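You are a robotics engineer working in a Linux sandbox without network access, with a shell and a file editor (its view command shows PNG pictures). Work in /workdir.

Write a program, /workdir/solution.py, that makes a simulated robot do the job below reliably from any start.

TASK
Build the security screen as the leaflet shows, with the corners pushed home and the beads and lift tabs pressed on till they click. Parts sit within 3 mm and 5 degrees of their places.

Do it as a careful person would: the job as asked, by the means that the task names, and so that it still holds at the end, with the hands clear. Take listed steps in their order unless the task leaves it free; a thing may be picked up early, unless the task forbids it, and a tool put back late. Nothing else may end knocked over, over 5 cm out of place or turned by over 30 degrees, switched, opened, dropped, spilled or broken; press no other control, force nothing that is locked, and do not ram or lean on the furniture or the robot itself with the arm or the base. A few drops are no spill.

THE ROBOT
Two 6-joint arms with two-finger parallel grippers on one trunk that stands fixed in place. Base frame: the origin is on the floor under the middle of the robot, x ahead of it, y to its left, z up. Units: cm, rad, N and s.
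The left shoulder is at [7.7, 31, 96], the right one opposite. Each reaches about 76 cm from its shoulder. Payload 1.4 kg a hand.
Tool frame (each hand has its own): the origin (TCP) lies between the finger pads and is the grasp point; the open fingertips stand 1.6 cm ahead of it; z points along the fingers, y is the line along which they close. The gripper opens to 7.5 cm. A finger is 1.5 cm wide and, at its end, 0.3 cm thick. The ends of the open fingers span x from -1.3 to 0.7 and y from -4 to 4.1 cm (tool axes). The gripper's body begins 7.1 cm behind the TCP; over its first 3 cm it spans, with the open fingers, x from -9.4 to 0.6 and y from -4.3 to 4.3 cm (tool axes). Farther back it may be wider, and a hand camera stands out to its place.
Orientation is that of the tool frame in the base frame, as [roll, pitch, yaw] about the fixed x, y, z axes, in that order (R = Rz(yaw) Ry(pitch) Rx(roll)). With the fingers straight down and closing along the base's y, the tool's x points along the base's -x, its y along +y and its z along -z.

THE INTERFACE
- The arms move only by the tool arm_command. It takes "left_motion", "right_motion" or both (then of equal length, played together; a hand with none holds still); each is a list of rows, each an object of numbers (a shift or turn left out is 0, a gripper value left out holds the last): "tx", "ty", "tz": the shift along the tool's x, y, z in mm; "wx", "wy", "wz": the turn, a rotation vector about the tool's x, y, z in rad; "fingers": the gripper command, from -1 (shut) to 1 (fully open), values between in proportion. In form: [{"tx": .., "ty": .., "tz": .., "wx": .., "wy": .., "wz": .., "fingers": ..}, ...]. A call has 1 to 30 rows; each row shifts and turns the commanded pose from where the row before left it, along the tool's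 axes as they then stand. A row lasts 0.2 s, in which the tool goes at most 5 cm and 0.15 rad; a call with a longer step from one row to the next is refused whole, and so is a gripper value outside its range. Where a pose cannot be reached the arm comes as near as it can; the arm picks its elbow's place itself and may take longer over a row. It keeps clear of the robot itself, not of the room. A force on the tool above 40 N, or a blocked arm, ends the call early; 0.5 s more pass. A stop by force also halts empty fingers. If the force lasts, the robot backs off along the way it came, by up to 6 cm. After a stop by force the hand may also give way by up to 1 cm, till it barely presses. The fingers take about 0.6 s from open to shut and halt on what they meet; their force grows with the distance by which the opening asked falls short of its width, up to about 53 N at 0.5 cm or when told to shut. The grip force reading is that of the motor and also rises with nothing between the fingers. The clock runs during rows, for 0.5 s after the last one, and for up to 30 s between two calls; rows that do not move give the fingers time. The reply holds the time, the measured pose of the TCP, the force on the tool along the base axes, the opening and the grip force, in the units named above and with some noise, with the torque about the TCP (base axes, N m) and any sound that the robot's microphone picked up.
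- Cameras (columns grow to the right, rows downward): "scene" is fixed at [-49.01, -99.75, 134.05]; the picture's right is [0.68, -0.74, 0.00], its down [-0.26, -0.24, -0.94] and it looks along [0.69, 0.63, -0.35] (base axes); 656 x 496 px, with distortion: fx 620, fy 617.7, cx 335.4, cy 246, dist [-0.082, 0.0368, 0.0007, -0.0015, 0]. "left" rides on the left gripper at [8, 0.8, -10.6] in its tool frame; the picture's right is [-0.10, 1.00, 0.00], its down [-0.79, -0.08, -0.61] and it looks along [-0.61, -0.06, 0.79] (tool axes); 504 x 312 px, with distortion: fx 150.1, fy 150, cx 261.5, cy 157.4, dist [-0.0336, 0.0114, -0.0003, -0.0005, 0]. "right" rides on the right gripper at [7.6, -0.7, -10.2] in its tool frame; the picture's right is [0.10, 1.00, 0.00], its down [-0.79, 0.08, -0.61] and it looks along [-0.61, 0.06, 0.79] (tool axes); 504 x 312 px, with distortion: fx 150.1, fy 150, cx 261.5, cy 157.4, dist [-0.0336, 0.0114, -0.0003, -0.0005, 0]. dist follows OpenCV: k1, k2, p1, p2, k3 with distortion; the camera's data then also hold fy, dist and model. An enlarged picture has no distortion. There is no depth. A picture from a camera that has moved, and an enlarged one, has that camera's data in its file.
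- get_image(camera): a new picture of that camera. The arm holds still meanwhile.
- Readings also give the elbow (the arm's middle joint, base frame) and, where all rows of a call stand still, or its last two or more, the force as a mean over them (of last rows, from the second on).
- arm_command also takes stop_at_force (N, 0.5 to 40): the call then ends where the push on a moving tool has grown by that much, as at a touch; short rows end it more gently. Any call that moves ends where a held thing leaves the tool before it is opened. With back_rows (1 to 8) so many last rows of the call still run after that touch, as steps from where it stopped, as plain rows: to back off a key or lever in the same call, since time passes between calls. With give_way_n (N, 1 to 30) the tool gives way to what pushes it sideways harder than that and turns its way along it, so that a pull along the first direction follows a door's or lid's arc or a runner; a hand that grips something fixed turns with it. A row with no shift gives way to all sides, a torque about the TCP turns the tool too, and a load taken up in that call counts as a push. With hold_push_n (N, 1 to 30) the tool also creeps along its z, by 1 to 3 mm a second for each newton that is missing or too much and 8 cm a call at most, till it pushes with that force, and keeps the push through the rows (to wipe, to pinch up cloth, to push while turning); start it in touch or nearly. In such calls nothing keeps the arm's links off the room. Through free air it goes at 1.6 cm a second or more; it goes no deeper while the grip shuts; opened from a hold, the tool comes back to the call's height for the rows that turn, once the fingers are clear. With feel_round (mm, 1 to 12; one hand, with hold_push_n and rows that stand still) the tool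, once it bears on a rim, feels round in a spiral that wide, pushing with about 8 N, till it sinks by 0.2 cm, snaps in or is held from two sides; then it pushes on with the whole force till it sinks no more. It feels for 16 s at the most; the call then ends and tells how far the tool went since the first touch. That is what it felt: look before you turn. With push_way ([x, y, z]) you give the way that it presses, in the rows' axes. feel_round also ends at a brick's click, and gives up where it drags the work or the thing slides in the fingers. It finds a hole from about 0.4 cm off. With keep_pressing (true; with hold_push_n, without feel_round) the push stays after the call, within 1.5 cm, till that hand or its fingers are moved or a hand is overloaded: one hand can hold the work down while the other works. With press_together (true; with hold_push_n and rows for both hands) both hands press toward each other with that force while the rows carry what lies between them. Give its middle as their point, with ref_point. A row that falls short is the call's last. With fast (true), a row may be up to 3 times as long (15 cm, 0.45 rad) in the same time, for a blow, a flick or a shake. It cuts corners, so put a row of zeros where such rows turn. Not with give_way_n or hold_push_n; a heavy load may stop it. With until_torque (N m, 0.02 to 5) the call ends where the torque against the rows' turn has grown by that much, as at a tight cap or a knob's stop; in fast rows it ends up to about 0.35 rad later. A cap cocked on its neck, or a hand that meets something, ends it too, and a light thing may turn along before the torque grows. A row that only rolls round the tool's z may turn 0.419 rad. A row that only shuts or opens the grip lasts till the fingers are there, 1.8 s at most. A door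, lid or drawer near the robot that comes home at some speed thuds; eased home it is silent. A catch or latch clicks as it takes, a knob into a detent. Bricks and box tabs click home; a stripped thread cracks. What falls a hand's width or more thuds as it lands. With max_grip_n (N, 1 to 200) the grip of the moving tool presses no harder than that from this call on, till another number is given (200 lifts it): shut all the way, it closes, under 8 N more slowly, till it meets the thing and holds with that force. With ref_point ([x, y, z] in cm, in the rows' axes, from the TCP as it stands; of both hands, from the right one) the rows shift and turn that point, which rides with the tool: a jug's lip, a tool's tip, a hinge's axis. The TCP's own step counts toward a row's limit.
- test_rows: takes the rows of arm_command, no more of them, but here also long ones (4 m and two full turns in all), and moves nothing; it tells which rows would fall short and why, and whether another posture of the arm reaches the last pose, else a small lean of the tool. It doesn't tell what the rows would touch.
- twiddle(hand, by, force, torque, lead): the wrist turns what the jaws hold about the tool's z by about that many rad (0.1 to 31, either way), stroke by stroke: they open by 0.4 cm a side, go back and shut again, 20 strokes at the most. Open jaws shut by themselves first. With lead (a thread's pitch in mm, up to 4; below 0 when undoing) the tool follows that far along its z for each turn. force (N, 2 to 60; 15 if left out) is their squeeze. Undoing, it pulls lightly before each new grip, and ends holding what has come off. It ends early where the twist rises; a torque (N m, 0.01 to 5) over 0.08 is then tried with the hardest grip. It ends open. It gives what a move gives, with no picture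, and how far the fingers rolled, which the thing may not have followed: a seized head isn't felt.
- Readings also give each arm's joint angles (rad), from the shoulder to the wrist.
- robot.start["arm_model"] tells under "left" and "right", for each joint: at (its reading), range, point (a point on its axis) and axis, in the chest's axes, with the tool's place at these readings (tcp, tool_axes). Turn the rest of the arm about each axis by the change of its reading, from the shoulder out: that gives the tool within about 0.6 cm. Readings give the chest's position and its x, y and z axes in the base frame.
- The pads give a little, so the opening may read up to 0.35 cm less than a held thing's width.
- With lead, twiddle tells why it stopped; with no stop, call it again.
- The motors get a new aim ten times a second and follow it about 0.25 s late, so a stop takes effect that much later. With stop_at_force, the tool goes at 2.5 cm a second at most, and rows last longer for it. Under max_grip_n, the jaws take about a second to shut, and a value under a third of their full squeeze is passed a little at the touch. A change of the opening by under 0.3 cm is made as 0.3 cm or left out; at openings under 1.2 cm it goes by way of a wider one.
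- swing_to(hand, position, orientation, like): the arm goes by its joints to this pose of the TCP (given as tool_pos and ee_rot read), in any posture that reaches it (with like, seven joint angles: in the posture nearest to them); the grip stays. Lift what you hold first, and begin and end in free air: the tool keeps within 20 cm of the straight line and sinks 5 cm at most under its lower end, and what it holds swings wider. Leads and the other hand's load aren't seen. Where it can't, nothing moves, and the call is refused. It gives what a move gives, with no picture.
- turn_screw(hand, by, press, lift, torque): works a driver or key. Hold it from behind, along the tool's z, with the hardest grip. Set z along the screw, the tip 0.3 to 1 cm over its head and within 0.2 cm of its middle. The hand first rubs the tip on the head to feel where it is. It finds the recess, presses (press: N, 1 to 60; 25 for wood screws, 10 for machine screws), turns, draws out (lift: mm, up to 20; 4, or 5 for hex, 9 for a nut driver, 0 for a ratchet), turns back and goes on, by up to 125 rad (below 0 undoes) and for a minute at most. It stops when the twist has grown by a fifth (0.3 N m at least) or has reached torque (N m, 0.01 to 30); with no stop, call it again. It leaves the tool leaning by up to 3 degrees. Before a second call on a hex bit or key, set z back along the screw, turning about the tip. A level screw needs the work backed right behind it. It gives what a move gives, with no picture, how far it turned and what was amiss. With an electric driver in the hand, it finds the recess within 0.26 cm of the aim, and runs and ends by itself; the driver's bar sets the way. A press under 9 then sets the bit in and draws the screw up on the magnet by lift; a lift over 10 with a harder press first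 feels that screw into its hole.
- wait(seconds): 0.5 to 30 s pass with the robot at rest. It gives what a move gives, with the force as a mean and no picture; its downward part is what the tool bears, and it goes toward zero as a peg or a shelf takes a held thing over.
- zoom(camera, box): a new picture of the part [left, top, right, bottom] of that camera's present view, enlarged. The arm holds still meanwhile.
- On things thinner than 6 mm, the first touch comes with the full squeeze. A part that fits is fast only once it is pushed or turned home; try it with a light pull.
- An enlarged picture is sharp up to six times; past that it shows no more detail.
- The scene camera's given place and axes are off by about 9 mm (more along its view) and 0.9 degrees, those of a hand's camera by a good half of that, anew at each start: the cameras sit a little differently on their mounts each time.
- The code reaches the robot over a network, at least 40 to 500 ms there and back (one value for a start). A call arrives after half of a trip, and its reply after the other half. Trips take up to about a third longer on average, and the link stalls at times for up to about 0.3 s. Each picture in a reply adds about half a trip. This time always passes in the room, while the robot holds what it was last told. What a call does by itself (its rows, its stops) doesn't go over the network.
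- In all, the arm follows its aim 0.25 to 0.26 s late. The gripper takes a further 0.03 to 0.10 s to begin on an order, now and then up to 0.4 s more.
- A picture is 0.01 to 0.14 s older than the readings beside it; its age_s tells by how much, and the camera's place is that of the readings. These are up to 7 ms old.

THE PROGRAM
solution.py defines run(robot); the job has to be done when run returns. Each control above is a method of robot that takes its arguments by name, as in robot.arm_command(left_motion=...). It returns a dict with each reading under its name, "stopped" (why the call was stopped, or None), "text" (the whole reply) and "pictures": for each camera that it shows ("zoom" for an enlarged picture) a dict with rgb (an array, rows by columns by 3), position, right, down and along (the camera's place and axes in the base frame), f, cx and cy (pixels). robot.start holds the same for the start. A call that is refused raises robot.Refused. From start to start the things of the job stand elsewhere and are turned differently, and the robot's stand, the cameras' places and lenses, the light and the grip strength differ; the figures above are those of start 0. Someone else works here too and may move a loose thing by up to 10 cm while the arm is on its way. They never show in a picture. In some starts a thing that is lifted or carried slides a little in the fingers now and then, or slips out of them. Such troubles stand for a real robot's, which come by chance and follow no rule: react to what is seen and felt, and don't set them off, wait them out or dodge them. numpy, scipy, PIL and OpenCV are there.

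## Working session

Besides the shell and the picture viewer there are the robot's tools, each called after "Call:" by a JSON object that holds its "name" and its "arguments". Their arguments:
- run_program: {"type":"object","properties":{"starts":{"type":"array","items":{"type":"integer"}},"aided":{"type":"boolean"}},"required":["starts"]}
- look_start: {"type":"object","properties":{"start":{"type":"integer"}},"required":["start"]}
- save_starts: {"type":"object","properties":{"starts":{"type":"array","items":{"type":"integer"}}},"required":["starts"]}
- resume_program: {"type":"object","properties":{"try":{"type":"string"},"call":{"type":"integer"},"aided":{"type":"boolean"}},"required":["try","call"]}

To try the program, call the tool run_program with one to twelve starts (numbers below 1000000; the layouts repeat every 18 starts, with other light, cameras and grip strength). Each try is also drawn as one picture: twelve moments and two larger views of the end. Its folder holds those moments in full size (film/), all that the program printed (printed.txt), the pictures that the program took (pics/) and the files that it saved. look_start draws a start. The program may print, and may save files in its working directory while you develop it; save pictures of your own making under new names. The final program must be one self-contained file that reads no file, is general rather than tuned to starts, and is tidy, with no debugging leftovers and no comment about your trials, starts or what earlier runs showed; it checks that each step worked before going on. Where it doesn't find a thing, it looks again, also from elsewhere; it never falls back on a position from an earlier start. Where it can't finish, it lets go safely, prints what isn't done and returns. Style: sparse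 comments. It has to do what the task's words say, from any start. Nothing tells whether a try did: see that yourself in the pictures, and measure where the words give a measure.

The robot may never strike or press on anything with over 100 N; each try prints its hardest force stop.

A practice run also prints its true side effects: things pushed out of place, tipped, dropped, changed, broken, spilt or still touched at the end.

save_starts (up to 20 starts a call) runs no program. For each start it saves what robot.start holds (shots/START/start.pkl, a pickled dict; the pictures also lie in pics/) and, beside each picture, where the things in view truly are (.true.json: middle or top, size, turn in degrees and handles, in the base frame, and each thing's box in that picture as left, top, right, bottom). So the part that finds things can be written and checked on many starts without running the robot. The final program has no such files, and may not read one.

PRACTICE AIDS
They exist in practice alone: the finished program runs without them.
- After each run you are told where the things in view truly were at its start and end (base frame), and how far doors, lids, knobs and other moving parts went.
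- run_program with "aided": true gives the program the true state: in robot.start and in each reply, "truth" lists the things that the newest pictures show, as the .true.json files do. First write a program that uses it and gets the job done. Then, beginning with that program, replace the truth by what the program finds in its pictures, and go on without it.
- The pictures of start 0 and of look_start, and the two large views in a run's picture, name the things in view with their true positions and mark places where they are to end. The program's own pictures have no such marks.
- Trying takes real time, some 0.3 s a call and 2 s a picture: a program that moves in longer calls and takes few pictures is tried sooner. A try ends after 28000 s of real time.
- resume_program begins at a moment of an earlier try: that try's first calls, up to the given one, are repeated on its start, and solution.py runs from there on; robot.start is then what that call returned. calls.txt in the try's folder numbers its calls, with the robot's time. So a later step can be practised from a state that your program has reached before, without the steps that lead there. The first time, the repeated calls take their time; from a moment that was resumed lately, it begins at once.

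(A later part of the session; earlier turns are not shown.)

```bash
cd /workdir && cat src/f_world.py src/g_plan.py
```

```text
# ---------------------------------------------------------------- what is known about the bench

def resting(body, T, level=TOP):
    """The pose in which a body let go at T comes to lie at that level."""
    axis = np.argmax(abs(T[2, :3]))
    up = T[:3, axis] * np.sign(T[2, axis])
    R = rot(unit(np.cross(up, UP)) * np.arccos(min(up[2], 1))) @ T[:3, :3]
    position = apply(T, body.shape.middle) - R @ body.shape.middle
    return pose((*position[:2], level - (body.shape.points @ R[2]).min()), R)


class World:
    """One Gaussian estimate of both arms' errors and of every body's pose, corrected by each picture."""

    def __init__(self, robot):
        self.robot = robot
        self.hands = self.left, self.right = Hand(robot, "left"), Hand(robot, "right")
        size = len(ARM_SPREAD)
        self.left.slot, self.right.slot = slice(0, size), slice(size, 2 * size)
        self.cov = np.diag(np.tile(ARM_SPREAD, 2) ** 2)
        self.bodies = []
        self.pictures = []
        self.last_seen = None

    def other(self, hand):
        return self.right if hand is self.left else self.left

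    def named(self, *names):
        return [b for b in self.bodies if b.name in names]

    def add(self, body):
        body.slot = slice(len(self.cov), len(self.cov) + 6)
        self.cov = np.pad(self.cov, (0, 6))
        self.bodies.append(body)
        return body

    def forget(self, body):
        self.bodies.remove(body)
        self.last_seen = body.middle

    def doubt(self, bodies, shift, turn, lying=True):
        """Allows for the bodies having moved as one. Lying bodies can only slide and spin."""
        spread = np.diag([shift, shift, 0, 0, 0, turn] if lying else [shift] * 3 + [turn] * 3)
        centre = bodies[0].parent.T[:3, 3] if bodies[0].parent else np.mean([b.middle for b in bodies], axis=0)
        effect = np.zeros((len(self.cov), 6))
        for body in bodies:
            lever = np.eye(6)
            lever[:3, 3:] = np.cross(np.eye(3), body.T[:3, 3] - centre).T
            effect[body.slot] = np.kron(np.eye(2), body.T[:3, :3].T) @ lever @ spread
        self.cov += effect @ effect.T

    def loosen(self, bodies, shift, turn):
        """Allows for loosely joined bodies having moved, together and each for itself."""
        for some in [bodies] + [[body] for body in bodies]:
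            self.doubt(some, shift, turn)

    def tie(self, bodies, measure, wanted, spread):
        """Takes in that a measure of those bodies' poses has the wanted values, within that spread."""
        value = measure()
        J = np.zeros((len(value), len(self.cov)))
        for body in bodies:
            kept = body.rel
            for index, step in enumerate(1e-4 * np.eye(6), body.slot.start):
                body.rel = kept @ nudged(np.eye(4), step)
                J[:, index] = (measure() - value) / 1e-4
            body.rel = kept
        gain = self.cov @ J.T @ np.linalg.inv(J @ self.cov @ J.T + np.diag(spread) ** 2)
        self.cov -= gain @ J @ self.cov
        self.correct(self.state(), gain @ (wanted - value))

    def state(self):
        return [h.error.copy() for h in self.hands], [b.rel for b in self.bodies]

    def correct(self, state, step):
        for hand, error in zip(self.hands, state[0]):
            hand.error = error + step[hand.slot]
            hand.update()
        for body, place in zip(self.bodies, state[1]):
            body.rel = place @ nudged(np.eye(4), step[body.slot])

    def place(self, body, T, parent=None):
        body.rel, body.parent = T if parent is None else inv(parent.T) @ T, parent
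        self.cov[body.slot], self.cov[:, body.slot] = 0, 0

    def hold(self, hand, body):
        hand.held = body
        for member in body.group:
            self.place(member, member.T, hand)
        self.loosen(body.group, 0.09, 0.015)

    def let_go(self, hand, level=TOP):
        body, hand.held = hand.held, None
        for member in body.group:
            self.place(member, resting(member, member.T, level))
        self.loosen(body.group, 0.15, 0.02)
        body.riders = []

    def screens(self, hand):
        other = self.other(hand)
        return hand.covers + other.covers + [hand.palm, other.palm, other.boom]

    def shoot(self, hand, points=None, most=3.6):
        """A picture from the hand's camera, enlarged to show those points."""
        lens = self.robot.start["pictures"][hand.side]
        size = np.array(lens["rgb"].shape[1::-1], float)
        low, high = np.zeros(2), size
        if points is not None:
            local = apply(inv(hand.camera), points)
            xy = local[:, :2] / np.maximum(local[:, 2:], 1)
            square = np.minimum((xy ** 2).sum(1, keepdims=True), 3)
            bent = xy * (1 + lens["dist"][0] * square + lens["dist"][1] * square ** 2)
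            pixels = np.clip(bent * lens["f"] + [lens["cx"], lens["cy"]], 0, size)
            span = size * np.clip(((np.ptp(pixels, axis=0) + 24) / size).max(), 1 / most, 1)
            low = np.clip((pixels.min(0) + pixels.max(0) - span) / 2, 0, size - span)
            high = low + span
        return self.zoom(hand, np.r_[low, high])

    def zoom(self, hand, corners):
        reply = self.robot.zoom(camera=hand.side, box=[int(round(v)) for v in corners])
        return Picture(reply["pictures"]["zoom"])

    def look(self, hand, *subjects, wide=True):
        self.pictures = [self.shoot(hand, points) for points in [None] * wide + list(subjects)]
        self.fit(hand, self.pictures)

    def age(self):
        """The arms' unexplained slack fades as they move."""
        for hand in self.hands:
            keep = np.exp(-norm(hand.q - hand.looked_from) / 0.5)
            index = np.arange(len(self.cov))[hand.slot][SLACK]
            self.cov[index] *= keep
            self.cov[:, index] *= keep
            self.cov[index, index] += (1.02 - keep ** 2) * ARM_SPREAD[SLACK] ** 2
            hand.error[SLACK] *= keep
            hand.looked_from = hand.q
            hand.update()

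    def jacobian(self, hand, matches, sensitivity):
        J = np.zeros((len(matches.point), len(self.cov)))
        J[:, hand.slot] = -matches.twist_gain(hand.camera) @ sensitivity[hand][1]
        for index in np.unique(matches.owner):
            body, rows = matches.bodies[index], matches.owner == index
            if body.slot:
                J[rows, body.slot] = matches.twist_gain(body.T)[rows] @ np.kron(np.eye(2), body.T[:3, :3])
            if body.parent:
                J[rows, body.parent.slot] += matches.twist_gain(body.parent.T)[rows] @ sensitivity[body.parent][0]
        return J

    def fit(self, hand, pictures, bodies=None, screens=None):
        self.age()
        bodies = self.bodies if bodies is None else bodies
        screens = self.screens(hand) if screens is None else screens
        state = self.state()
        sensitivity = {h: h.sensitivity() for h in self.hands if h is hand or h.held}
        step, identity = np.zeros(len(self.cov)), np.eye(len(self.cov))
        for stage in ((1.3, 1.0, 0.8, 0.6), (0.45, 0.33, 0.25, 0.18), (0.12, 0.06, 0, 0)):
            found = []
            for picture in pictures:
                matches = Matches(picture, hand.camera, bodies, screens).project(hand.camera)
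                J = self.jacobian(hand, matches, sensitivity)
                spread = np.clip(np.sqrt(np.abs((J @ self.cov * J).sum(1))), 2, 25)
                found.append((matches.search(int(min(2.2 * stage[0] * spread.max(initial=0), 45)) + 4), J, spread))
            for share in stage:
                H, g = np.zeros_like(self.cov), np.zeros(len(self.cov))
                for matches, J, spread in found:
                    blur = np.maximum(matches.project(hand.camera).floor, share * spread)
                    off, support = matches.residuals(blur)
                    weight = support * matches.weight / blur ** 2 * (2 if share else 1)
                    H += J.T @ (J * weight[:, None])
                    g += J.T @ (weight * off)
                step = self.cov @ np.linalg.solve(identity + H @ self.cov, g + H @ step)
                self.correct(state, step)
        cov = np.linalg.solve(identity + self.cov @ H, self.cov)
        self.cov = (cov + cov.T) / 2

    def agreement(self, hand, pictures, bodies):
        """How far (0 to 1) the pictures bear out the bodies' edges in the worst direction, how much edge they
        should show, and the weight of the evidence."""
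        screens = [b for b in self.bodies if b not in bodies] + self.screens(hand)
        seen, borne, amount, evidence = np.zeros((3, 3)), np.zeros((3, 3)), 0.0, 0.0
        centre = pose(np.mean([b.middle for b in bodies], axis=0))
        size = max(norm(b.points - centre[:3, 3]).max() for b in bodies)
        for picture in pictures:
            matches = Matches(picture, hand.camera, bodies, screens).search(5).project(hand.camera)
            support = matches.residuals(matches.floor)[1]
            J = matches.twist_gain(centre)[:, [0, 1, 5]] / norm(matches.gain)[:, None] * [1, 1, 2 / size]
            weight = matches.weight * (matches.outline | (support > 0.5))
            seen += J.T @ (J * weight[:, None])
            borne += J.T @ (J * (weight * support)[:, None])
            amount += weight.sum()
            evidence += matches.weight @ (support - 0.15 - 0.25 * matches.outline)
        mean = np.trace(borne) / (np.trace(seen) + 1e-6)
        worst = np.linalg.eigvals(np.linalg.solve(seen + 0.5 * np.eye(3), borne + 0.5 * mean * np.eye(3))).real.min()
        return worst, amount, evidence

    def refit(self, hand, bodies, spread, lying):
        """Fits the last pictures again with more freedom for those bodies, and keeps the better result."""
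        state, cov = self.state(), self.cov.copy()
        before = self.agreement(hand, self.pictures, bodies)[2]
        self.doubt(bodies, spread, spread / 6, lying)
        self.fit(hand, self.pictures)
        if self.agreement(hand, self.pictures, bodies)[2] < before:
            self.correct(state, np.zeros(len(cov)))
            self.cov = cov

    def calibrate_camera(self, hand):
        """Finds the camera's place on the hand from the outline of the fingers."""
        for width, most in ((3.0, 1.0), (3.0, 2.0), (5.0, 3.6), (OPEN, 3.6)):
            if abs(hand.width - width) > 0.3:
                hand.set_width(width)
            fingers = [Body("finger", cover.rel, FINGERS[s], hand) for s, cover in zip((-1, 1), hand.covers)]
            cuff = Body("cuff", np.eye(4), Shape(box((-10, 1), (-8, 8), (-9, -3.2), False)), hand)
            self.pictures = [self.shoot(hand, apply(hand.T, [(0, 0, 0)]), most)]
            self.fit(hand, self.pictures, fingers, [cuff])


# ---------------------------------------------------------------- moving without touching

# Balls (x, y, z, radius) in tool axes that cover the hand, and dots on one finger.
HAND_BALLS = np.array([(x, y, -8.2, 1.9) for x in (-8.4, -5.7, -3, -0.3) for y in (-3.1, 0, 3.1)]
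                      + [(-4.4, 0, z, 3.6) for z in (-11.5, -14.5, -17.5)] + [(-8.6, 0, -10.5, 2.2)]
                      + [(x, 0, -12, 1.6) for x in (0.5, 3, 5.5)] + [(8.7, 0, -11.6, 2.9)])
FINGER_DOTS = np.array([(x, y, z, radius) for z, outer, back, count, radius in (
    (1.6, 0.27, -0.57, 3, 0), (1.0, 0.38, -1.1, 3, 0), (0.3, 0.5, -1.7, 4, 0), (-1.1, 0.75, -2.9, 4, 0.1),
    (-3, 1.5, -4.5, 4, 0.3), (-4.7, 2.2, -6.2, 4, 0.4), (-6.2, 2.2, -9.5, 5, 0.5))
    for x in np.linspace(back, 0.57, count) for y in (0, outer)])
DROOP = 0.15  # how far the mesh may hang down from the fingers
ROBOT = Body("robot", np.eye(4), Shape(box((-9, 16.8), (-47, 47), (78.5, 85.5), False),
                                       box((-9, 3), (-5, 5), (85, 190), False)))


def facing(heading, tilt=0.0, lean=0.0):
    """Fingers down with the camera on the side opposite to heading; tilt swings the tips towards heading."""
    return rot(heading * UP) @ rot((lean, 0, 0)) @ rot((0, PI - tilt, 0))


def carry(T, dots):
    world = np.einsum("nij,kj->nki", T[:, :3, :3], dots[:, :3]) + T[:, None, :3, 3]
    return np.concatenate([world, np.tile(dots[:, 3:], (len(T), 1, 1))], -1)


def finger_dots(width):
    return np.vstack([(FINGER_DOTS + [0, width / 2, 0, 0]) * [1, side, 1, 1] for side in (-1, 1)])


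def arm_balls(hand, q, T):
    chain = hand.chain
    out = np.c_[np.cos(q[:, 0]), np.sin(q[:, 0]), np.zeros(len(q))]

    def towards(angle):
        return np.sin(angle)[:, None] * out + np.cos(angle)[:, None] * UP

    shoulder = chain.base + chain.shoulder * out
    elbow = shoulder + chain.upper * towards(q[:, 1])
    wrist = elbow + chain.fore * towards(q[:, 1] + q[:, 2] + chain.crook)
    pitch = q[:, 1:4].sum(1)
    motor = wrist + chain.neck * towards(pitch) + 6.3 * towards(pitch - PI / 2)
    centres = [*np.linspace(shoulder, elbow, 5), *np.linspace(elbow, wrist, 6)[1:], motor]
    links = np.concatenate([np.stack(centres, 1), np.full((len(q), len(centres), 1), 4.8)], -1)
    return np.concatenate([links, carry(T, HAND_BALLS)], 1)


def gap_to(balls, bodies, horizon=4.0):
    """For each set of balls, the least distance to the bodies (up to horizon)."""
    flat_balls = balls.reshape(-1, 4)
    gaps = np.full(len(flat_balls), horizon)
    low, high = (flat_balls[:, :3] + sign * (flat_balls[:, 3:] + horizon) for sign in (-1, 1))
    for body in bodies:
        points = body.points
        near = np.flatnonzero(low[:, 2] < points[:, 2].max())
        near = near[((low[near] < points.max(0)) & (high[near] > points.min(0))).all(1)]
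        if len(near):
            gap = body.shape.gap(apply(inv(body.T), flat_balls[near, :3])) - flat_balls[near, 3]
            standing = body.name in ("mesh", "leaflet") and np.ptp(points[:, 2]) > 8
            gaps[near] = np.minimum(gaps[near], gap - 0.8 * standing)
    return gaps.reshape(balls.shape[:2]).min(1)


class Planner:
    def __init__(self, world):
        self.world = world
        self.random = np.random.default_rng(0)

    def load_dots(self, body, rel):
        """Dots, in tool axes, on a body and its riders when it is held at rel."""
        back = rel @ inv(body.T)
        dots = np.vstack([apply(back @ b.T, b.shape.dots) for b in body.group])
        return np.c_[dots, DROOP * norm(dots) * (body.name == "mesh")]

    def clearance(self, hand, T, width, ignore=(), load=None, partner=True):
        """For each pose, the least distance of arm, fingers and load to anything else; negative out of reach."""
        T = np.array(T).reshape(-1, 4, 4)
        q, room = hand.joints(T)
        result, fine = np.full(len(T), -9.0), room > 0.02
        if not fine.any():
            return result
        q, T = q[fine], T[fine]
        dots = finger_dots(width) if load is None else np.vstack([finger_dots(width), load])
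        arm = arm_balls(hand, q, T)
        balls = np.concatenate([arm[:, 3:], carry(T, dots)], 1)
        bodies = [b for b in self.world.bodies if b not in ignore and b.parent is not hand]
        height = balls[..., 2] - np.where(balls[..., 3] > 0, balls[..., 3], -0.4) - TOP
        gaps = np.minimum(gap_to(balls, bodies + [ROBOT]), height.min(1))
        theirs = arm[:, :4]
        gaps = np.minimum(gaps, (norm(arm[:, 11:, None, :3] - theirs[:, None, :, :3]) - 8).min((1, 2)))
        if partner:
            other = self.world.other(hand)
            tips = np.array([(x, s * other.width / 2, z, r) for s in (-1, 1) for x, z, r in ((0, 0, 1.8), (-2, -4, 3.5))])
            theirs = np.vstack([arm_balls(other, other.true_q[None], other.T[None])[0], carry(other.T[None], tips)[0]])
            mine = np.concatenate([arm[:, 3:], carry(T, dots[::5])], 1)
            square = (mine[..., :3] ** 2).sum(-1)[..., None] + (theirs[:, :3] ** 2).sum(-1) - 2 * mine[..., :3] @ theirs[:, :3].T
            gaps = np.minimum(gaps, (np.sqrt(np.abs(square)) - mine[..., 3:] - theirs[:, 3]).min((1, 2)) - 1)
        result[fine] = gaps
        return result

    def coordinates(self, hand, T):
        """A pose as base yaw, wrist radius, fingertip height, hand pitch, swing and roll."""
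        q = hand.chain.inverse(T)[0]
        radius = norm((apply(T, hand.chain.wrist) - hand.chain.base)[:2])
        return np.array([q[0], radius, T[2, 3], q[1:4].sum(), q[4], q[5]])

    def sweep(self, hand, knots):
        pieces = []
        for a, b in zip(knots, knots[1:]):
            count = int(norm((b - a) * [50, 1, 1, 25, 20, 14]) / 1.2) + 1
            pieces.append(np.linspace(a, b, count + 1)[1:])
        u = np.vstack(pieces)
        T = np.tile(np.eye(4), (len(u), 1, 1))
        T[:, :3, :3] = (Rotation.from_euler("ZYX", u[:, [0, 3, 4]]) * Rotation.from_euler("Z", u[:, 5:])).as_matrix()
        wrist = hand.chain.base[:2] + u[:, 1:2] * np.c_[np.cos(u[:, 0]), np.sin(u[:, 0])]
        T[:, :2, 3] = wrist - (T[:, :3, :3] @ hand.chain.wrist)[:, :2]
        T[:, 2, 3] = u[:, 2]
        return T

    def route(self, hand, goal, width, partner=True):
        load = self.load_dots(hand.held, hand.held.rel) if hand.held else None
        ends = self.clearance(hand, [hand.T, goal], width, load=load, partner=partner)
        if ends[1] < 0:
            return None
        a, b = self.coordinates(hand, hand.T), self.coordinates(hand, goal)
        for attempt in range(160):
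            spread = np.array([0.3, 9, 9, 0.4, 0.3, 0.5]) * min(1.5, attempt / 25)
            vias = [a + (b - a) * share + spread * self.random.normal(size=6) * [1, 1, 0, 1, 1, 1]
                    + [0, 0, spread[2] * self.random.uniform(0.5, 2.5), -spread[3] / 2, 0, 0]
                    for share in ((0.5,), (0.1, 0.9))[attempt % 2]]
            path = self.sweep(hand, [a, *vias, b])
            index = np.arange(len(path))
            wanted = np.minimum(1.5, np.minimum(ends[0] + 0.15 * index, ends[1] + 0.15 * index[::-1]) - 0.25)
            wanted[2:] = np.maximum(wanted[2:], -1 + 0.15 * index[2:]).clip(max=np.maximum(wanted[2:], 0))
            if hand.joints(path[2:])[1].min(initial=1) > 0.02 and all(
                    (self.clearance(hand, path[k::3], width, load=load, partner=partner) >= wanted[k::3]).all()
                    for k in range(min(3, len(path)))):
                return path
        return None

    def travel(self, hand, goal, width=None, alone=False):
        """Moves through free air; the other arm makes way if it has to."""
        self.world.age()
        if hand.out_of_step:
            hand.catch_up()
        widest = max(hand.width, width or 0)
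        path = self.route(hand, goal, widest)
        other = self.world.other(hand)
        if path is None and not other.held and not alone:
            self.park(other)
            path = self.route(hand, goal, widest)
        if path is None:
            raise Failed("no free way for the %s arm" % hand.side)
        hand.follow([hand.reading_for(T) for T in [*path[2:-2:3], goal]], 4.8, width)
        hand.catch_up()

    def rest(self, hand):
        heading = 0.6 * hand.out
        return pose(hand.chain.base + rot(heading * UP) @ (24, 0, 5), facing(heading, 0.25))

    def park(self, hand):
        if norm(hand.T[:3, 3] - self.rest(hand)[:3, 3]) > 3:
            self.travel(hand, self.rest(hand), alone=True)

    def vantage(self, hand, points, shun=(), face=UP):
        """Moves to where the camera has a clear view of those points, away from the shunned camera places."""
        world, points = self.world, np.array(points)
        centre, lens = points.mean(0), inv(hand.T) @ hand.camera
        bearing = np.arctan2(*(centre - hand.chain.base)[1::-1])
        blinds = world.named("mesh", "leaflet") + world.screens(hand)[2:4] + world.screens(hand)[5:]
        choices = []
        for turn, slant, distance, aside in itertools.product(
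                (0, -0.5, 0.5, -1.1, 1.1, -1.6, 1.6), (0.1, 0.35, 0.6, 0.85), (19, 24, 30, 38, 48), (0.15, 0.35)):
            R = facing(bearing + turn, slant - aside)
            eye = centre - distance * facing(bearing + turn, slant)[:, 2]
            T = pose(eye - R @ lens[:3, 3], R)
            local = apply(inv(T @ lens), points)
            rays = local / np.maximum(local[:, 2:], 1)
            seen = (abs(rays[:, 0]) < 1.3) & (rays[:, 1] > -0.95) & (rays[:, 1] < -0.08 + 1.2 * (abs(rays[:, 0]) - 0.45).clip(0))
            cost = 0.012 * distance - 1.2 * unit(eye - centre) @ face + 0.05 * abs(turn) + sum(norm(eye - place) < 12 for place in shun)
            choices.append((cost - 2 * seen.mean(), cost, T, rays, local[:, 2], seen))
        load = self.load_dots(hand.held, hand.held.rel) if hand.held else None
        poses = np.array([choice[2] for choice in choices])
        free = (self.clearance(hand, poses, OPEN, load=load, partner=bool(world.other(hand).held)) > 2) & (poses[:, 2, 3] > TOP + 6)
        best = sorted((choice for choice, fine in zip(choices, free) if fine), key=lambda choice: choice[0])[:40]
        best.sort(key=lambda c: c[1] - 2 * (c[5] & (trace(c[2] @ lens, c[3], blinds) > c[4] - 1)).mean())
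        for choice in best[:4]:
            if self.route(hand, choice[2], OPEN, bool(world.other(hand).held)) is not None:
                return self.travel(hand, choice[2], None if hand.held else OPEN)
        raise Failed("the %s camera gets no view" % hand.side)
```

```bash
cd /workdir && cat src/h_grips.py src/i_handle.py
```

```text
# ---------------------------------------------------------------- grips

X_AXIS, Y_AXIS = np.eye(3)[:2]
RAILS = ("studded rail", "top rail", "short rail")
BEADS = ("short bead", "black bead", "brown bead")
FIXTURES = ("fence", "stand", "leaflet")
TILTS = np.array([-25, -15, -7, 0, 7, 14, 21, 28, 35, 41]) * DEG
HOVER = 3.5
CLEAR = 0.2


class Grip:
    """A tool pose, relative to a body, at which the jaws close on it."""

    def __init__(self, rel, width, cost):
        self.rel, self.width, self.cost = rel, width, cost
        self.opening = width + 1.4


def tips_at(point, rotation, height):
    """The tool pose that has the fingertips round that point, their lowest corner at that height."""
    ends = np.array([(x, y, TIP) for x in (-0.57, 0.57) for y in (-0.27, 0.27)]) @ rotation.T
    position = point - rotation @ (0, 0, TIP - 0.4)
    position[2] = TOP + height - ends[:, 2].min()
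    return pose(position, rotation)


def grips_at(body, middle, axis, width, height, cost=0.0, tilts=TILTS):
    """Grips that close along an axis of a lying body."""
    across, back = body.T[:3, :3] @ axis, inv(body.T)
    headings = np.arctan2(across[1], across[0]) + np.array([-PI / 2, PI / 2])
    return [Grip(back @ tips_at(apply(body.T, middle), facing(heading, tilt), height), width, cost + 2 * tilt ** 2)
            for heading in headings for tilt in tilts]


def corner_grips(corner, axis):
    """Between the end of the tang along that axis and the face behind it."""
    return grips_at(corner, 1.7 * axis, axis, 5.4, 0.2)


def rail_grips(rail, place, cost=0.0):
    return [grip for height, extra in ((LEDGE + 0.17, 0), (0.65, 1.5))
            for grip in grips_at(rail, (place, 0, 0), Y_AXIS, TUBE, height, cost + extra)]


def all_grips(body):
    if body.name == "corner":
        return (corner_grips(body, X_AXIS) + grips_at(body, (3.3, 0, 0), Y_AXIS, 1.56, 0.2, 3)
                + corner_grips(body, Y_AXIS) + grips_at(body, (0, 3.3, 0), X_AXIS, 1.56, 0.2, 3))
    if body.name == "tab":
        return grips_at(body, (0, 0, 0.6), X_AXIS, 2.8, 0.25)
    grips = []
    for place in (body.shape.points[:, 0].max() - 1.3) * np.array([0, -0.3, 0.3, -0.65, 0.65, -1, 1]):
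        cost = 0.04 * place ** 2
        grips += rail_grips(body, place, cost) if body.name in RAILS else grips_at(body, (place, 0, 0), Y_AXIS, 1.1, 0.25, cost)
    return grips


# ---------------------------------------------------------------- taking things up and laying them down

def around(point, radius=4.0):
    return np.asarray(point) + radius * np.array([(1, 0, 0), (-1, 0, 0), (0, 1, 0), (0, -1, 0)])


def raised(T, height=HOVER):
    T = np.array(T)
    T[..., 2, 3] += height
    return T


class Handler(Planner):
    @property
    def bench(self):
        """Axes at the fence's middle: x away from the robot, y along the fence."""
        fence = self.world.named("fence")[0].T
        return fence @ flat(0, 0, PI / 2 * np.sign(fence[0, 1]))

    def footprint(self, body, T=None):
        return self.load_dots(body, body.T if T is None else T)[:, :2]

    def in_the_way(self, dots, margin, ignore=()):
        """The groups that lie within that margin of those places on the table."""
        tree = cKDTree(dots[:, :2])
        return [b for b in self.world.bodies if b.parent is None and b not in ignore
                and tree.query(self.footprint(b))[0].min() < margin]

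    def fitting(self, body, grips):
        """The grips in which only the pads touch the body's group."""
        group, keep = body.group, []
        for grip in grips:
            dots = np.vstack([HAND_BALLS, finger_dots(grip.width + 0.3)])
            if gap_to(carry((body.T @ grip.rel)[None], dots), group, 0.5)[0] > 0.1:
                keep.append(grip)
        return keep

    def usable(self, hand, grips, T, ignore):
        """The grips that the hand can have, and rise from, with their body at T."""
        keep = []
        for opening in {grip.opening for grip in grips}:
            alike = [grip for grip in grips if grip.opening == opening]
            poses = T @ np.array([grip.rel for grip in alike])
            gaps = [self.clearance(hand, raised(poses, z), opening, ignore, partner=False) for z in (0, HOVER)]
            keep += [grip for grip, low, high in zip(alike, *gaps) if low > CLEAR and high > 0.6]
        return keep

    def effort(self, hand, grips, poses):
        """For each pose of the body and each grip, its cost, which grows towards the joints' limits."""
        room = hand.joints(np.reshape(poses, (-1, 1, 4, 4)) @ np.array([grip.rel for grip in grips]))[1]
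        return np.where(room > 0.04, 0.12 / np.maximum(room, 0.04), np.inf) + [grip.cost / 2 for grip in grips]

    def best_way(self, body, hand, grips, goals, ignore=()):
        """The cost, grip and goal with which the hand best brings the body to one of the goals."""
        group = body.group
        grips = self.usable(hand, grips, body.T, group + list(ignore))
        ways = [(np.inf, None, None)]
        for goal in goals:
            for grip in self.usable(hand, grips, goal, group + list(ignore)):
                ways.append((self.effort(hand, [grip], [body.T, goal]).sum(), grip, goal))
        return min(ways, key=lambda way: way[0])

    def free_places(self, body, upright=None, keep_off=None, count=1500):
        """Poses in which the body would lie clear of all else, and what each costs."""
        base = body.T if upright is None else upright
        dots = self.footprint(body, base)
        centre = dots.mean(0)
        spots = apply(self.bench, self.random.uniform((-9, -50, 0), (28, 58, 0), (count, 3)))
        turns = self.random.uniform(-PI, PI, count) * self.random.choice([0.2, 1], count)
        moves = np.array([flat(x, y, turn) @ pose((*-centre, 0)) for (x, y, _), turn in zip(spots, turns)])
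        dots = dots[np.unique(np.floor(dots / 1.2), axis=0, return_index=True)[1]]
        placed = carry(moves, np.c_[dots, np.full(len(dots), TOP)])
        local = apply(inv(self.bench), placed)
        fine = (local[..., 0].min(1) > -10) & (abs(local[..., 1]).max(1) < 59) & (placed[..., 0].min(1) > 23)
        cost = 0.02 * norm(spots[:, :2] - centre)
        for other in self.world.bodies:
            if other.parent is None and other is not body:
                gap = cKDTree(self.footprint(other)).query(placed[..., :2], distance_upper_bound=12)[0].min(1)
                fine &= gap > (7 if other.name in ("mesh", "leaflet") else 2.6)
                cost += 3 / (gap + 0.1) ** 2
        if keep_off is not None:
            fine &= cKDTree(keep_off[:, :2]).query(placed[..., :2])[0].min(1) > 3.8
        cost += 6 * (cKDTree(self.reserved[:, :2]).query(placed[..., :2])[0].min(1) < 3.8)
        return (moves @ base)[fine], cost[fine]

    def relay(self, body, wanted, keep_off=None):
        """Lays the body somewhere free, if possible where one of the wanted (hand, grips) can take it."""
        poses, cost = self.free_places(body, keep_off=keep_off)
        group, grips = body.group, self.fitting(body, all_grips(body))
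        onward = np.min([self.effort(hand, some, poses).min(1) for hand, some in wanted], axis=0)
        central = 12 + 0.3 * norm(apply(inv(self.bench), poses[:, :3, 3])[:, :2])
        choices = []
        for hand in self.world.hands:
            now = self.usable(hand, grips, body.T, group)
            if now:
                total = cost + np.minimum(onward, central)
                total += (self.effort(hand, now, poses) + self.effort(hand, now, body.T)).min(1)
                choices += [(total[i], i, hand, now) for i in np.argsort(total)[:25] if total[i] < np.inf]
        fallback = None
        for _, i, hand, now in sorted(choices, key=lambda choice: choice[0]):
            grip = self.best_way(body, hand, now, [poses[i]])[1]
            if grip and (onward[i] > central[i] or any(self.usable(h, some, poses[i], group) for h, some in wanted)):
                fallback = hand, grip, poses[i]
                break
            fallback = fallback or grip and (hand, grip, poses[i])
        if not fallback:
            return self.uncover(body, grips)
        hand, grip, goal = fallback
        self.pick(hand, body, grip)
        self.put(hand, goal)

    def uncover(self, body, grips):
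        raise Failed("the %s can't be gripped where it lies" % body.name)

    def take(self, body, goals, grips=None, hands=None, ignore=()):
        """Gets the body into a hand that can bring it to one of the goals, by way of the table if need be."""
        group = body.group
        grips = self.fitting(body, grips or all_grips(body))
        hands = hands or self.world.hands
        for _ in range(4):
            (_, grip, goal), hand = min(((self.best_way(body, h, grips, goals, ignore), h) for h in hands),
                                        key=lambda way: way[0][0])
            if grip:
                self.pick(hand, body, grip)
                return hand, goal
            wanted = [(h, self.usable(h, grips, goal, group + list(ignore))) for h in hands for goal in goals]
            wanted = [(h, some) for h, some in wanted if some]
            if not wanted:
                break
            self.relay(body, wanted, self.footprint(body, goals[0]))
        raise Failed("no grip brings the %s to its place" % body.name)

    def clear(self, dots, ignore=()):
        """Moves loose parts off those places."""
        for _ in range(10):
            loose = [b for b in self.in_the_way(dots, 2.6, ignore) if b.name not in FIXTURES + ("mesh",)]
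            if not loose:
                return
            body = min(loose, key=lambda b: b.middle[0])
            self.relay(body, [(self.world.left, self.fitting(body, all_grips(body)))], dots)
        raise Failed("the work place can't be cleared")

    def inspect(self, hand, bodies, *subjects, wide=True):
        """Looks, and makes sure that those bodies are where they are taken to be."""
        world, known, lost = self.world, [body.rel for body in bodies], []
        world.look(hand, *subjects, wide=wide)
        for body, before in zip(bodies, known):
            lying = body.name != "mesh" and (body.parent is None or body.points[:, 2].min() < TOP + 0.6)
            for spread in (0.3, 0.9, 0.3, 0):
                score, amount, _ = world.agreement(hand, world.pictures, [body])
                steady = norm(between(before, body.rel) * [1, 1, 1, 4, 4, 4]) < 0.25
                if amount < 2 or not spread or steady and score > 0.55:
                    break
                before = body.rel
                world.refit(hand, [body], spread, lying)
            if score < 0.35 and amount >= 2:
                lost.append(body)
        for body in lost:
            world.forget(body)
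        if lost:
            raise Failed("the %s is not where it was" % lost[0].name)

    def pick(self, hand, body, grip, lift=HOVER):
        self.travel(hand, raised(body.T @ grip.rel), grip.opening)
        self.world.doubt(body.group, 0.25, 0.025)
        self.inspect(hand, [body], around(apply(body.T @ grip.rel, (0, 0, 1)), 5))
        T = body.T @ grip.rel
        hand.line(raised(T, 2))
        hand.settle(raised(T, 2), 0.25, 2)
        hand.glide(raised(T, 0.05))
        if hand.settle(T, 0.1, 4) > 0.35:
            raise Failed("the fingers met something at the %s" % body.name)
        self.close_on(hand, body, grip.width)
        self.world.look(hand, around(apply(hand.T, (0, 0, 1)), 6), wide=False)
        if lift:
            hand.line(raised(hand.T, lift), 1.0)

    def close_on(self, hand, body, width):
        hand.set_width(0)
        if not -0.4 < hand.width - width < 0.2:
            hand.set_width(width + 1.4)
            raise Failed("the fingers missed the %s" % body.name)
        self.world.hold(hand, body)
        hand.grip_width = hand.width

    def bring(self, hand, goal, height=HOVER, others=()):
        """Carries the held body to above that pose, and sees how it sits in the fingers there."""
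        body = hand.held
        self.travel(hand, raised(goal @ inv(body.rel), height))
        if abs(hand.width - hand.grip_width) > 0.3:
            raise Failed("the %s slipped from the fingers" % body.name)
        self.world.doubt(body.group, 0.08, 0.01, lying=False)
        self.inspect(hand, [body, *others], np.vstack([around(apply(hand.T, (0, 0, 1)) - z * UP, 6) for z in (0, height)]))

    def lower(self, hand, goal, within=0.12):
        T = goal @ inv(hand.held.rel)
        hand.line(raised(T, 1.8))
        hand.glide(raised(T, 0.05))
        if hand.settle(T, within, 4) > 0.6:
            raise Failed("the %s met something on its way down" % hand.held.name)

    def release(self, hand, level=TOP, spare=1.4, others=()):
        body = hand.held
        hand.set_width(hand.width + spare)
        self.world.let_go(hand, level)
        hand.line(raised(hand.T), 1.2)
        self.inspect(hand, [body, *others], around(hand.T[:3, 3] - (HOVER + 1) * UP, 6))

    def put(self, hand, goal, slide=(0, 0, 0)):
        """Lays the held body down and slides it the last of the way."""
        start = shifted(goal, -np.array(slide))
        self.bring(hand, start)
        self.lower(hand, start)
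        if any(slide):
            hand.line(goal @ inv(hand.held.rel), 0.3)
            hand.settle(goal @ inv(hand.held.rel), 0.08, 2)
        self.release(hand)
```

```bash
cd /workdir && cat src/k_build.py
```

```text
# ---------------------------------------------------------------- the screen

# For each seat, in the leaflet's order: the part, its pose in the screen's axes (x along the studded rail,
# y towards the top rail), and the seat that it hangs on.
Seat = namedtuple("Seat", "part place anchor")
WIDE, TALL = LONG / 2 + SHOULDER, SHORT / 2 + SHOULDER
SEATS = {
    "bottom rail": Seat("studded rail", flat(0, -TALL, 0), None),
    "bottom left corner": Seat("corner", flat(-WIDE, -TALL, 0), "bottom rail"),
    "bottom right corner": Seat("corner", flat(WIDE, -TALL, PI / 2), "bottom rail"),
    "left rail": Seat("short rail", flat(-WIDE, 0, -PI / 2), "bottom left corner"),
    "right rail": Seat("short rail", flat(WIDE, 0, PI / 2), "bottom right corner"),
    "top rail": Seat("top rail", flat(0, TALL, PI), "right rail"),
    "top left corner": Seat("corner", flat(-WIDE, TALL, -PI / 2), "top rail"),
    "top right corner": Seat("corner", flat(WIDE, TALL, PI), "top rail"),
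    "mesh": Seat("mesh", flat(0, 0, 0, LEDGE), "left rail"),
    "left bead": Seat("short bead", flat(1.6 - WIDE, 0, -PI / 2, 0.45), "left rail"),
    "right bead": Seat("short bead", flat(WIDE - 1.6, 0, PI / 2, 0.45), "right rail"),
    "bottom bead": Seat("brown bead", flat(0, 1.6 - TALL, 0, 0.45), "bottom rail"),
    "top bead": Seat("black bead", flat(0, TALL - 1.6, PI, 0.45), "top rail"),
    "left tab": Seat("tab", flat(-STUD, -TALL, 0, HEIGHT), "bottom rail"),
    "right tab": Seat("tab", flat(STUD, -TALL, 0, HEIGHT), "bottom rail"),
}
SIDES = [seat for seat in SEATS if "rail" in seat]
CORNERS = [seat for seat in SEATS if "corner" in seat]
JOINTS = [(corner, rail) for corner in CORNERS for rail in SIDES if rail.split()[0] in corner]
OPPOSITE = dict(zip(SIDES, SIDES[::-1]))
RUN_UP = TANG + 0.8
TRIM = np.array([1.8, 1.8, 0.6, 0.09, 0.09, 0.05])


def joint_axes(corner, rail):
    """In the screen's axes: the origin at the tang's root, x along the tang."""
    start = SEATS[corner].place[:2, 3]
    way = unit(SEATS[rail].place[:2, 3] - start)
    return flat(*(start + SHOULDER * way), np.arctan2(way[1], way[0]), HEIGHT / 2)


def joints_across(rail):
    """The joints between a rail's two corners and the rails that run across it."""
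    return [(corner, other) for corner, other in JOINTS if other != rail and (corner, rail) in JOINTS]


def grid(xs, ys, z=0.0):
    return np.array([(x, y, z) for x in np.arange(*xs) for y in np.arange(*ys)])


class Builder(Handler):
    def __init__(self, world):
        super().__init__(world)
        self.parts = {}

    @property
    def site(self):
        x, y = self.bench[:2, 3]
        return flat(max(x + 1.5, 40), y + 29, -PI / 2, TOP)

    @property
    def reserved(self):
        return apply(self.site, grid((-17, 18), (-11, 14)))

    def screen(self, seat="bottom rail"):
        """The screen's axes, as the part in that seat has them."""
        return self.parts[seat].T @ inv(SEATS[seat].place) if seat else self.site

    def seat_of(self, seat):
        return self.screen(SEATS[seat].anchor) @ SEATS[seat].place

    def play(self, corner, rail):
        """The gap at a joint, how far the tube's mouth lies to the side of the tang's axis, and the angle."""
        axes = joint_axes(corner, rail)
        mouth = inv(self.screen(corner) @ axes) @ self.screen(rail) @ axes
        return np.array([*mouth[:2, 3], yaw_of(mouth)])

    def engaged(self, joint):
        return set(joint) <= set(self.parts) and (abs(self.play(*joint)) < (TANG - 0.4, 0.5, 0.2)).all()

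    def skew(self):
        """How far the top corners are from lying square above the bottom ones."""
        a, b, c, d = (self.parts[seat].T[:3, 3] for seat in CORNERS)
        return (c + d - a - b) @ unit(b + d - a - c) / 2

    def unsettle(self, shift, turn):
        """Allows for the frame's parts having slid, as far as their joints let them."""
        plays = {joint: self.play(*joint) for joint in JOINTS if self.engaged(joint)}
        self.world.loosen([b for b in self.parts.values() if b.parent is None], shift, turn)
        for joint, (gap, _, angle) in plays.items():
            self.world.tie([self.parts[seat] for seat in joint], lambda: self.play(*joint),
                           (max(gap, 0), 0, 0.7 * angle), (1.5 * shift, 0.04, 0.025))

    def outline(self, seats):
        return np.vstack([around(self.parts[seat].middle, 3.5) for seat in seats])

    def view_frame(self, shift=0.2):
        """Measures all that is built, from above."""
        hand, corners = self.world.left, [seat for seat in CORNERS if seat in self.parts]
        self.vantage(hand, np.vstack([part.points for part in self.parts.values()]))
        self.unsettle(shift, shift / 12)
        self.inspect(hand, list(self.parts.values()), *[self.outline([seat]) for seat in corners])

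    def spare(self, seat, near):
        loose = [b for b in self.world.named(SEATS[seat].part) if b not in self.parts.values()]
        return min(loose, key=lambda b: cKDTree(near[:, :2]).query(b.middle[:2])[0]
                   + 3 * cKDTree(self.reserved[:, :2]).query(b.middle[:2])[0])

    def lay_rail(self, seat):
        if seat in self.parts:
            return
        rail = self.world.named(SEATS[seat].part)[0]
        screen = self.site if seat == "bottom rail" else self.screen() @ pose(RUN_UP * Y_AXIS)
        goal = screen @ SEATS[seat].place
        area = self.footprint(rail, goal)
        if seat == "top rail":
            area = np.vstack([area, apply(self.screen(), grid((-10, 11), (-7, 12)))[:, :2]])
        self.clear(area, [rail, *self.parts.values()])
        hand, goal = self.take(rail, [goal], hands=[self.world.left])
        self.put(hand, goal)
        self.parts[seat] = rail

    def fit_corner(self, seat):
        joint = seat, SEATS[seat].anchor
        way = joint_axes(*joint)[:3, 0]
        free_tang = X_AXIS if SEATS[seat].place[:3, 1] @ way > 0.5 else Y_AXIS
        self.join(seat, joint[1], way, joint, lambda corner: corner_grips(corner, free_tang), 0.13)

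    def fit_side(self, seat):
        places = -SEATS[seat].place[1, 0] * np.array([2, 0, 4])
        self.join(seat, "bottom rail", -Y_AXIS, (SEATS[seat].anchor, seat),
                  lambda rail: [g for rank, x in enumerate(places) for g in rail_grips(rail, x, 0.3 * rank)], 0.6)

    def join(self, seat, onto, way, joint, grips_on, within):
        """Makes one joint; once the part is joined at its other end too, square_up sees to it."""

        def grips(part):
            """Those with the camera over the joint are better."""
            return [Grip(g.rel, g.width, g.cost - (SEATS[seat].place @ g.rel)[:3, 0] @ way) for g in grips_on(part)]

        for _ in range(4):
            if seat not in self.parts:
                self.line_up(seat, onto, way, grips)
            elif self.engaged(joint) and (self.play(*joint)[0] < within or all(self.engaged(j) for j in JOINTS if seat in j)):
                return
            else:
                self.seize(self.parts[seat], grips(self.parts[seat]))
            self.slide_on(seat, [onto], way, [joint])
        raise Failed("the %s does not go home" % seat)

    def fit_top(self):
        """Swings the side rails until their mouths are as far apart as the tangs, and slides the top on."""
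        hand, joints = self.world.left, joints_across("top rail")
        if all(self.engaged(joint) for joint in joints):
            return
        for _ in range(4):
            self.view_frame()
            if (max(self.play(corner, "top rail")[0] for corner, _ in joints) > 0.25
                    or not all(self.engaged(joint) for joint in JOINTS if joint not in joints)):
                raise Failed("a joint has come open")
            spread = self.play(*joints[1])[1] - self.play(*joints[0])[1] - 0.05
            if abs(spread) < 0.17 or any(self.engaged(joint) for joint in joints):
                break
            turns = {"left rail": -spread / (SHORT - 1), "right rail": spread / (SHORT - 1)}
            seat = min(turns, key=lambda s: abs(yaw_of(inv(self.screen()) @ self.screen(s)) + turns[s]))
            rail, mouth = self.parts[seat], SEATS[seat].place[1, 0]
            self.seize(rail, rail_grips(rail, 4.5 * mouth))
            pivot = pose(-mouth * (SHORT / 2 - 1) * X_AXIS)
            hand.settle(rail.T @ pivot @ flat(0, 0, turns[seat].clip(-0.03, 0.03)) @ inv(rail.rel @ pivot), 0.04, 4)
            self.release(hand)
        self.push_in("top rail")
        if not all(self.engaged(joint) for joint in joints):
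            raise Failed("the top does not go on")

    def seize(self, part, grips):
        """Grips a part of the frame where it lies."""
        grip = self.best_way(part, self.world.left, grips, [part.T], list(self.parts.values()))[1]
        if not grip:
            raise Failed("the %s can't be gripped where it lies" % part.name)
        self.pick(self.world.left, part, grip, 0)

    def push_in(self, seat):
        """Pushes a rail, with its two corners, squarely towards the opposite one until that gives way too."""
        hand, rail, joints = self.world.left, self.parts[seat], joints_across(seat)
        way, bead = SEATS[seat].place[:3, 1], self.parts.get(seat.replace("rail", "bead"))
        rail.riders = [self.parts[corner] for corner, _ in joints]
        rail.riders += [self.parts[s] for s in list(SEATS)[9:] if s in self.parts and SEATS[s].anchor == seat]
        self.seize(rail, grips_at(rail, (0, 0.58, 0), Y_AXIS, TUBE + 1.15, 0.65) if bead
                   else grips_at(rail, (0, 0, 0), Y_AXIS, TUBE, 0.65 if "mesh" in self.parts else 0.45))
        plays = np.array([self.play(*joint) for joint in joints])
        if plays[:, 0].min() > TANG + 0.1 and abs(plays[:, 1].mean()) > 0.2:
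            # Dragged along the table, the rail would leave a corner behind.
            goal = shifted(hand.T, plays[:, 1].mean() * np.cross(UP, rail.T[:3, 1]))
            for T in (raised(hand.T, 0.7), raised(goal, 0.7), goal):
                hand.line(T, 0.4)
            hand.settle(goal, 0.08, 3)
        self.vantage(self.world.right, self.outline(CORNERS))
        beyond = max(self.play(*joint)[0] for joint in joints_across(OPPOSITE[seat]))
        beyond += 0.15 + abs(self.skew()) * all(self.engaged(joint) for joint in joints)
        self.slide_on(seat, [other for _, other in joints], way, joints, beyond)

    def square_up(self):
        for _ in range(7):
            self.view_frame()
            if not all(self.engaged(joint) for joint in JOINTS):
                raise Failed("a joint has come open")
            gaps = {seat: max(self.play(*joint)[0] for joint in joints_across(seat)) for seat in SIDES}
            if max(gaps.values()) < 0.1 and abs(self.skew()) < 0.13:
                return
            homeward = (inv(self.screen()) @ self.site)[:3, 3].clip(-2, 2)
            self.push_in(max(SIDES, key=lambda s: max(gaps[s], 0.7 * gaps[OPPOSITE[s]], 0.08)
                             + 0.01 * SEATS[s].place[:3, 1] @ homeward))
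        raise Failed("the frame does not close")

    def line_up(self, seat, onto, way, grips_on):
        """Sets a part down a run-up short of its seat, and grips it anew so that it lies flat."""
        hand = self.world.left

        def at(gap):
            return self.screen(onto) @ shifted(SEATS[seat].place, -gap * way)

        area = np.vstack([apply(at(gap), SHAPES[SEATS[seat].part].dots) for gap in (0, RUN_UP)])
        part = self.spare(seat, area)
        self.clear(area, [part, *self.parts.values()])
        self.take(part, [at(RUN_UP)], hands=[hand], grips=self.usable(hand, grips_on(part), at(0), [part]))
        self.unsettle(0.15, 0.015)
        self.bring(hand, at(RUN_UP), others=[self.parts[SEATS[seat].anchor]])
        self.lower(hand, at(RUN_UP))
        self.release(hand)
        self.parts[seat] = part
        self.seize(part, grips_on(part))

    def slide_on(self, seat, onto, way, joints, beyond=0.0):
        """Slides the held part home along the table, watching how the loose parts ahead of it give way."""
        world, hand, part = self.world, self.world.left, self.parts[seat]
        watched = [self.parts[s] for s in joints[0]] if len(joints) == 1 else [part]
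        trim, start = between(hand.reading_for(hand.T), hand.command), hand.T
        gaps, moved, waits, wiggle = np.array([self.play(*joint)[0] for joint in joints]), 0.0, 0, 0
        allowed, extra = gaps.max() + 1.5, beyond
        for step in range(30):
            self.unsettle(0.05 + 0.35 * abs(moved) * (gaps.min() < TANG + 0.5), 0.008)
            world.loosen(part.group, 0.04, 0.004)
            if len(joints) > 1:
                world.look(world.right, self.outline(CORNERS), self.outline(CORNERS[1::2]), wide=step == 0)
            spots = np.vstack([around((self.screen(joint[0]) @ joint_axes(*joint))[:3, 3], 6) for joint in joints])
            self.inspect(hand, watched, spots, wide=step == 0)
            plays = np.array([self.play(*joint) for joint in joints])
            last_gaps, gaps, (gap, offset) = gaps, plays[:, 0], plays[:, :2].mean(0)
            beyond -= moved * (last_gaps.max() < 0.15)
            if gaps.max() < (0.1 if last_gaps.max() < 0.15 and step else 0.035) and beyond <= 0:
                break
            screen = nudged(self.screen(onto[0]), between(self.screen(onto[0]), self.screen(onto[-1])) / 2)
            ahead = screen[:3, :3] @ way
            if between(start, hand.T)[:3] @ ahead + gaps.max() > allowed + extra * (gaps.max() < TANG - 0.4):
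                break
            side = np.cross(UP, ahead)
            miss = between(hand.T, screen @ SEATS[seat].place @ inv(part.rel))
            free = np.clip(gap - 0.7, 0, 1)
            miss[:3] = miss[2] * UP + (free * offset + (1 - free) * (len(joints) == 1) * miss[:3] @ side) * side
            stride = 0.3 if gap > TANG - 0.5 else np.clip(gap + 0.08 + beyond / 2, 0.15, 0.6)
            if gaps.min() > TANG + 0.45 or gaps.min() > TANG - 0.15 and abs(offset) > 0.25:
                stride = gaps.min() - TANG - 0.25
            elif gaps.min() > TANG and abs(offset) > 0.07 and waits < 4:
                stride, waits = 0, waits + 1
            stuck = moved > 0.08 and gap < TANG + 0.2 and ((last_gaps - gaps < 0.4 * moved) & (gaps > 0.1)).any()
            wiggle = (-np.sign(wiggle) or 1) * stuck * (len(joints) == 1 or gap > 1)
            last, aim = hand.T, nudged(hand.T, miss + np.r_[stride * ahead + 0.08 * wiggle * side, np.zeros(3)])
            aim = nudged(aim, np.r_[np.zeros(3), 0.012 * wiggle * (len(joints) == 1) * UP])
            hand.send(hand.ramp(nudged(hand.reading_for(aim), trim), 0.25))
            trim = np.clip(trim + 0.6 * between(hand.T, aim), -TRIM, TRIM)
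            moved = between(last, hand.T)[:3] @ ahead
        hand.line(hand.T)
        self.unsettle(0.2, 0.015)
        self.release(hand, others=[b for b in watched if b is not part])
```

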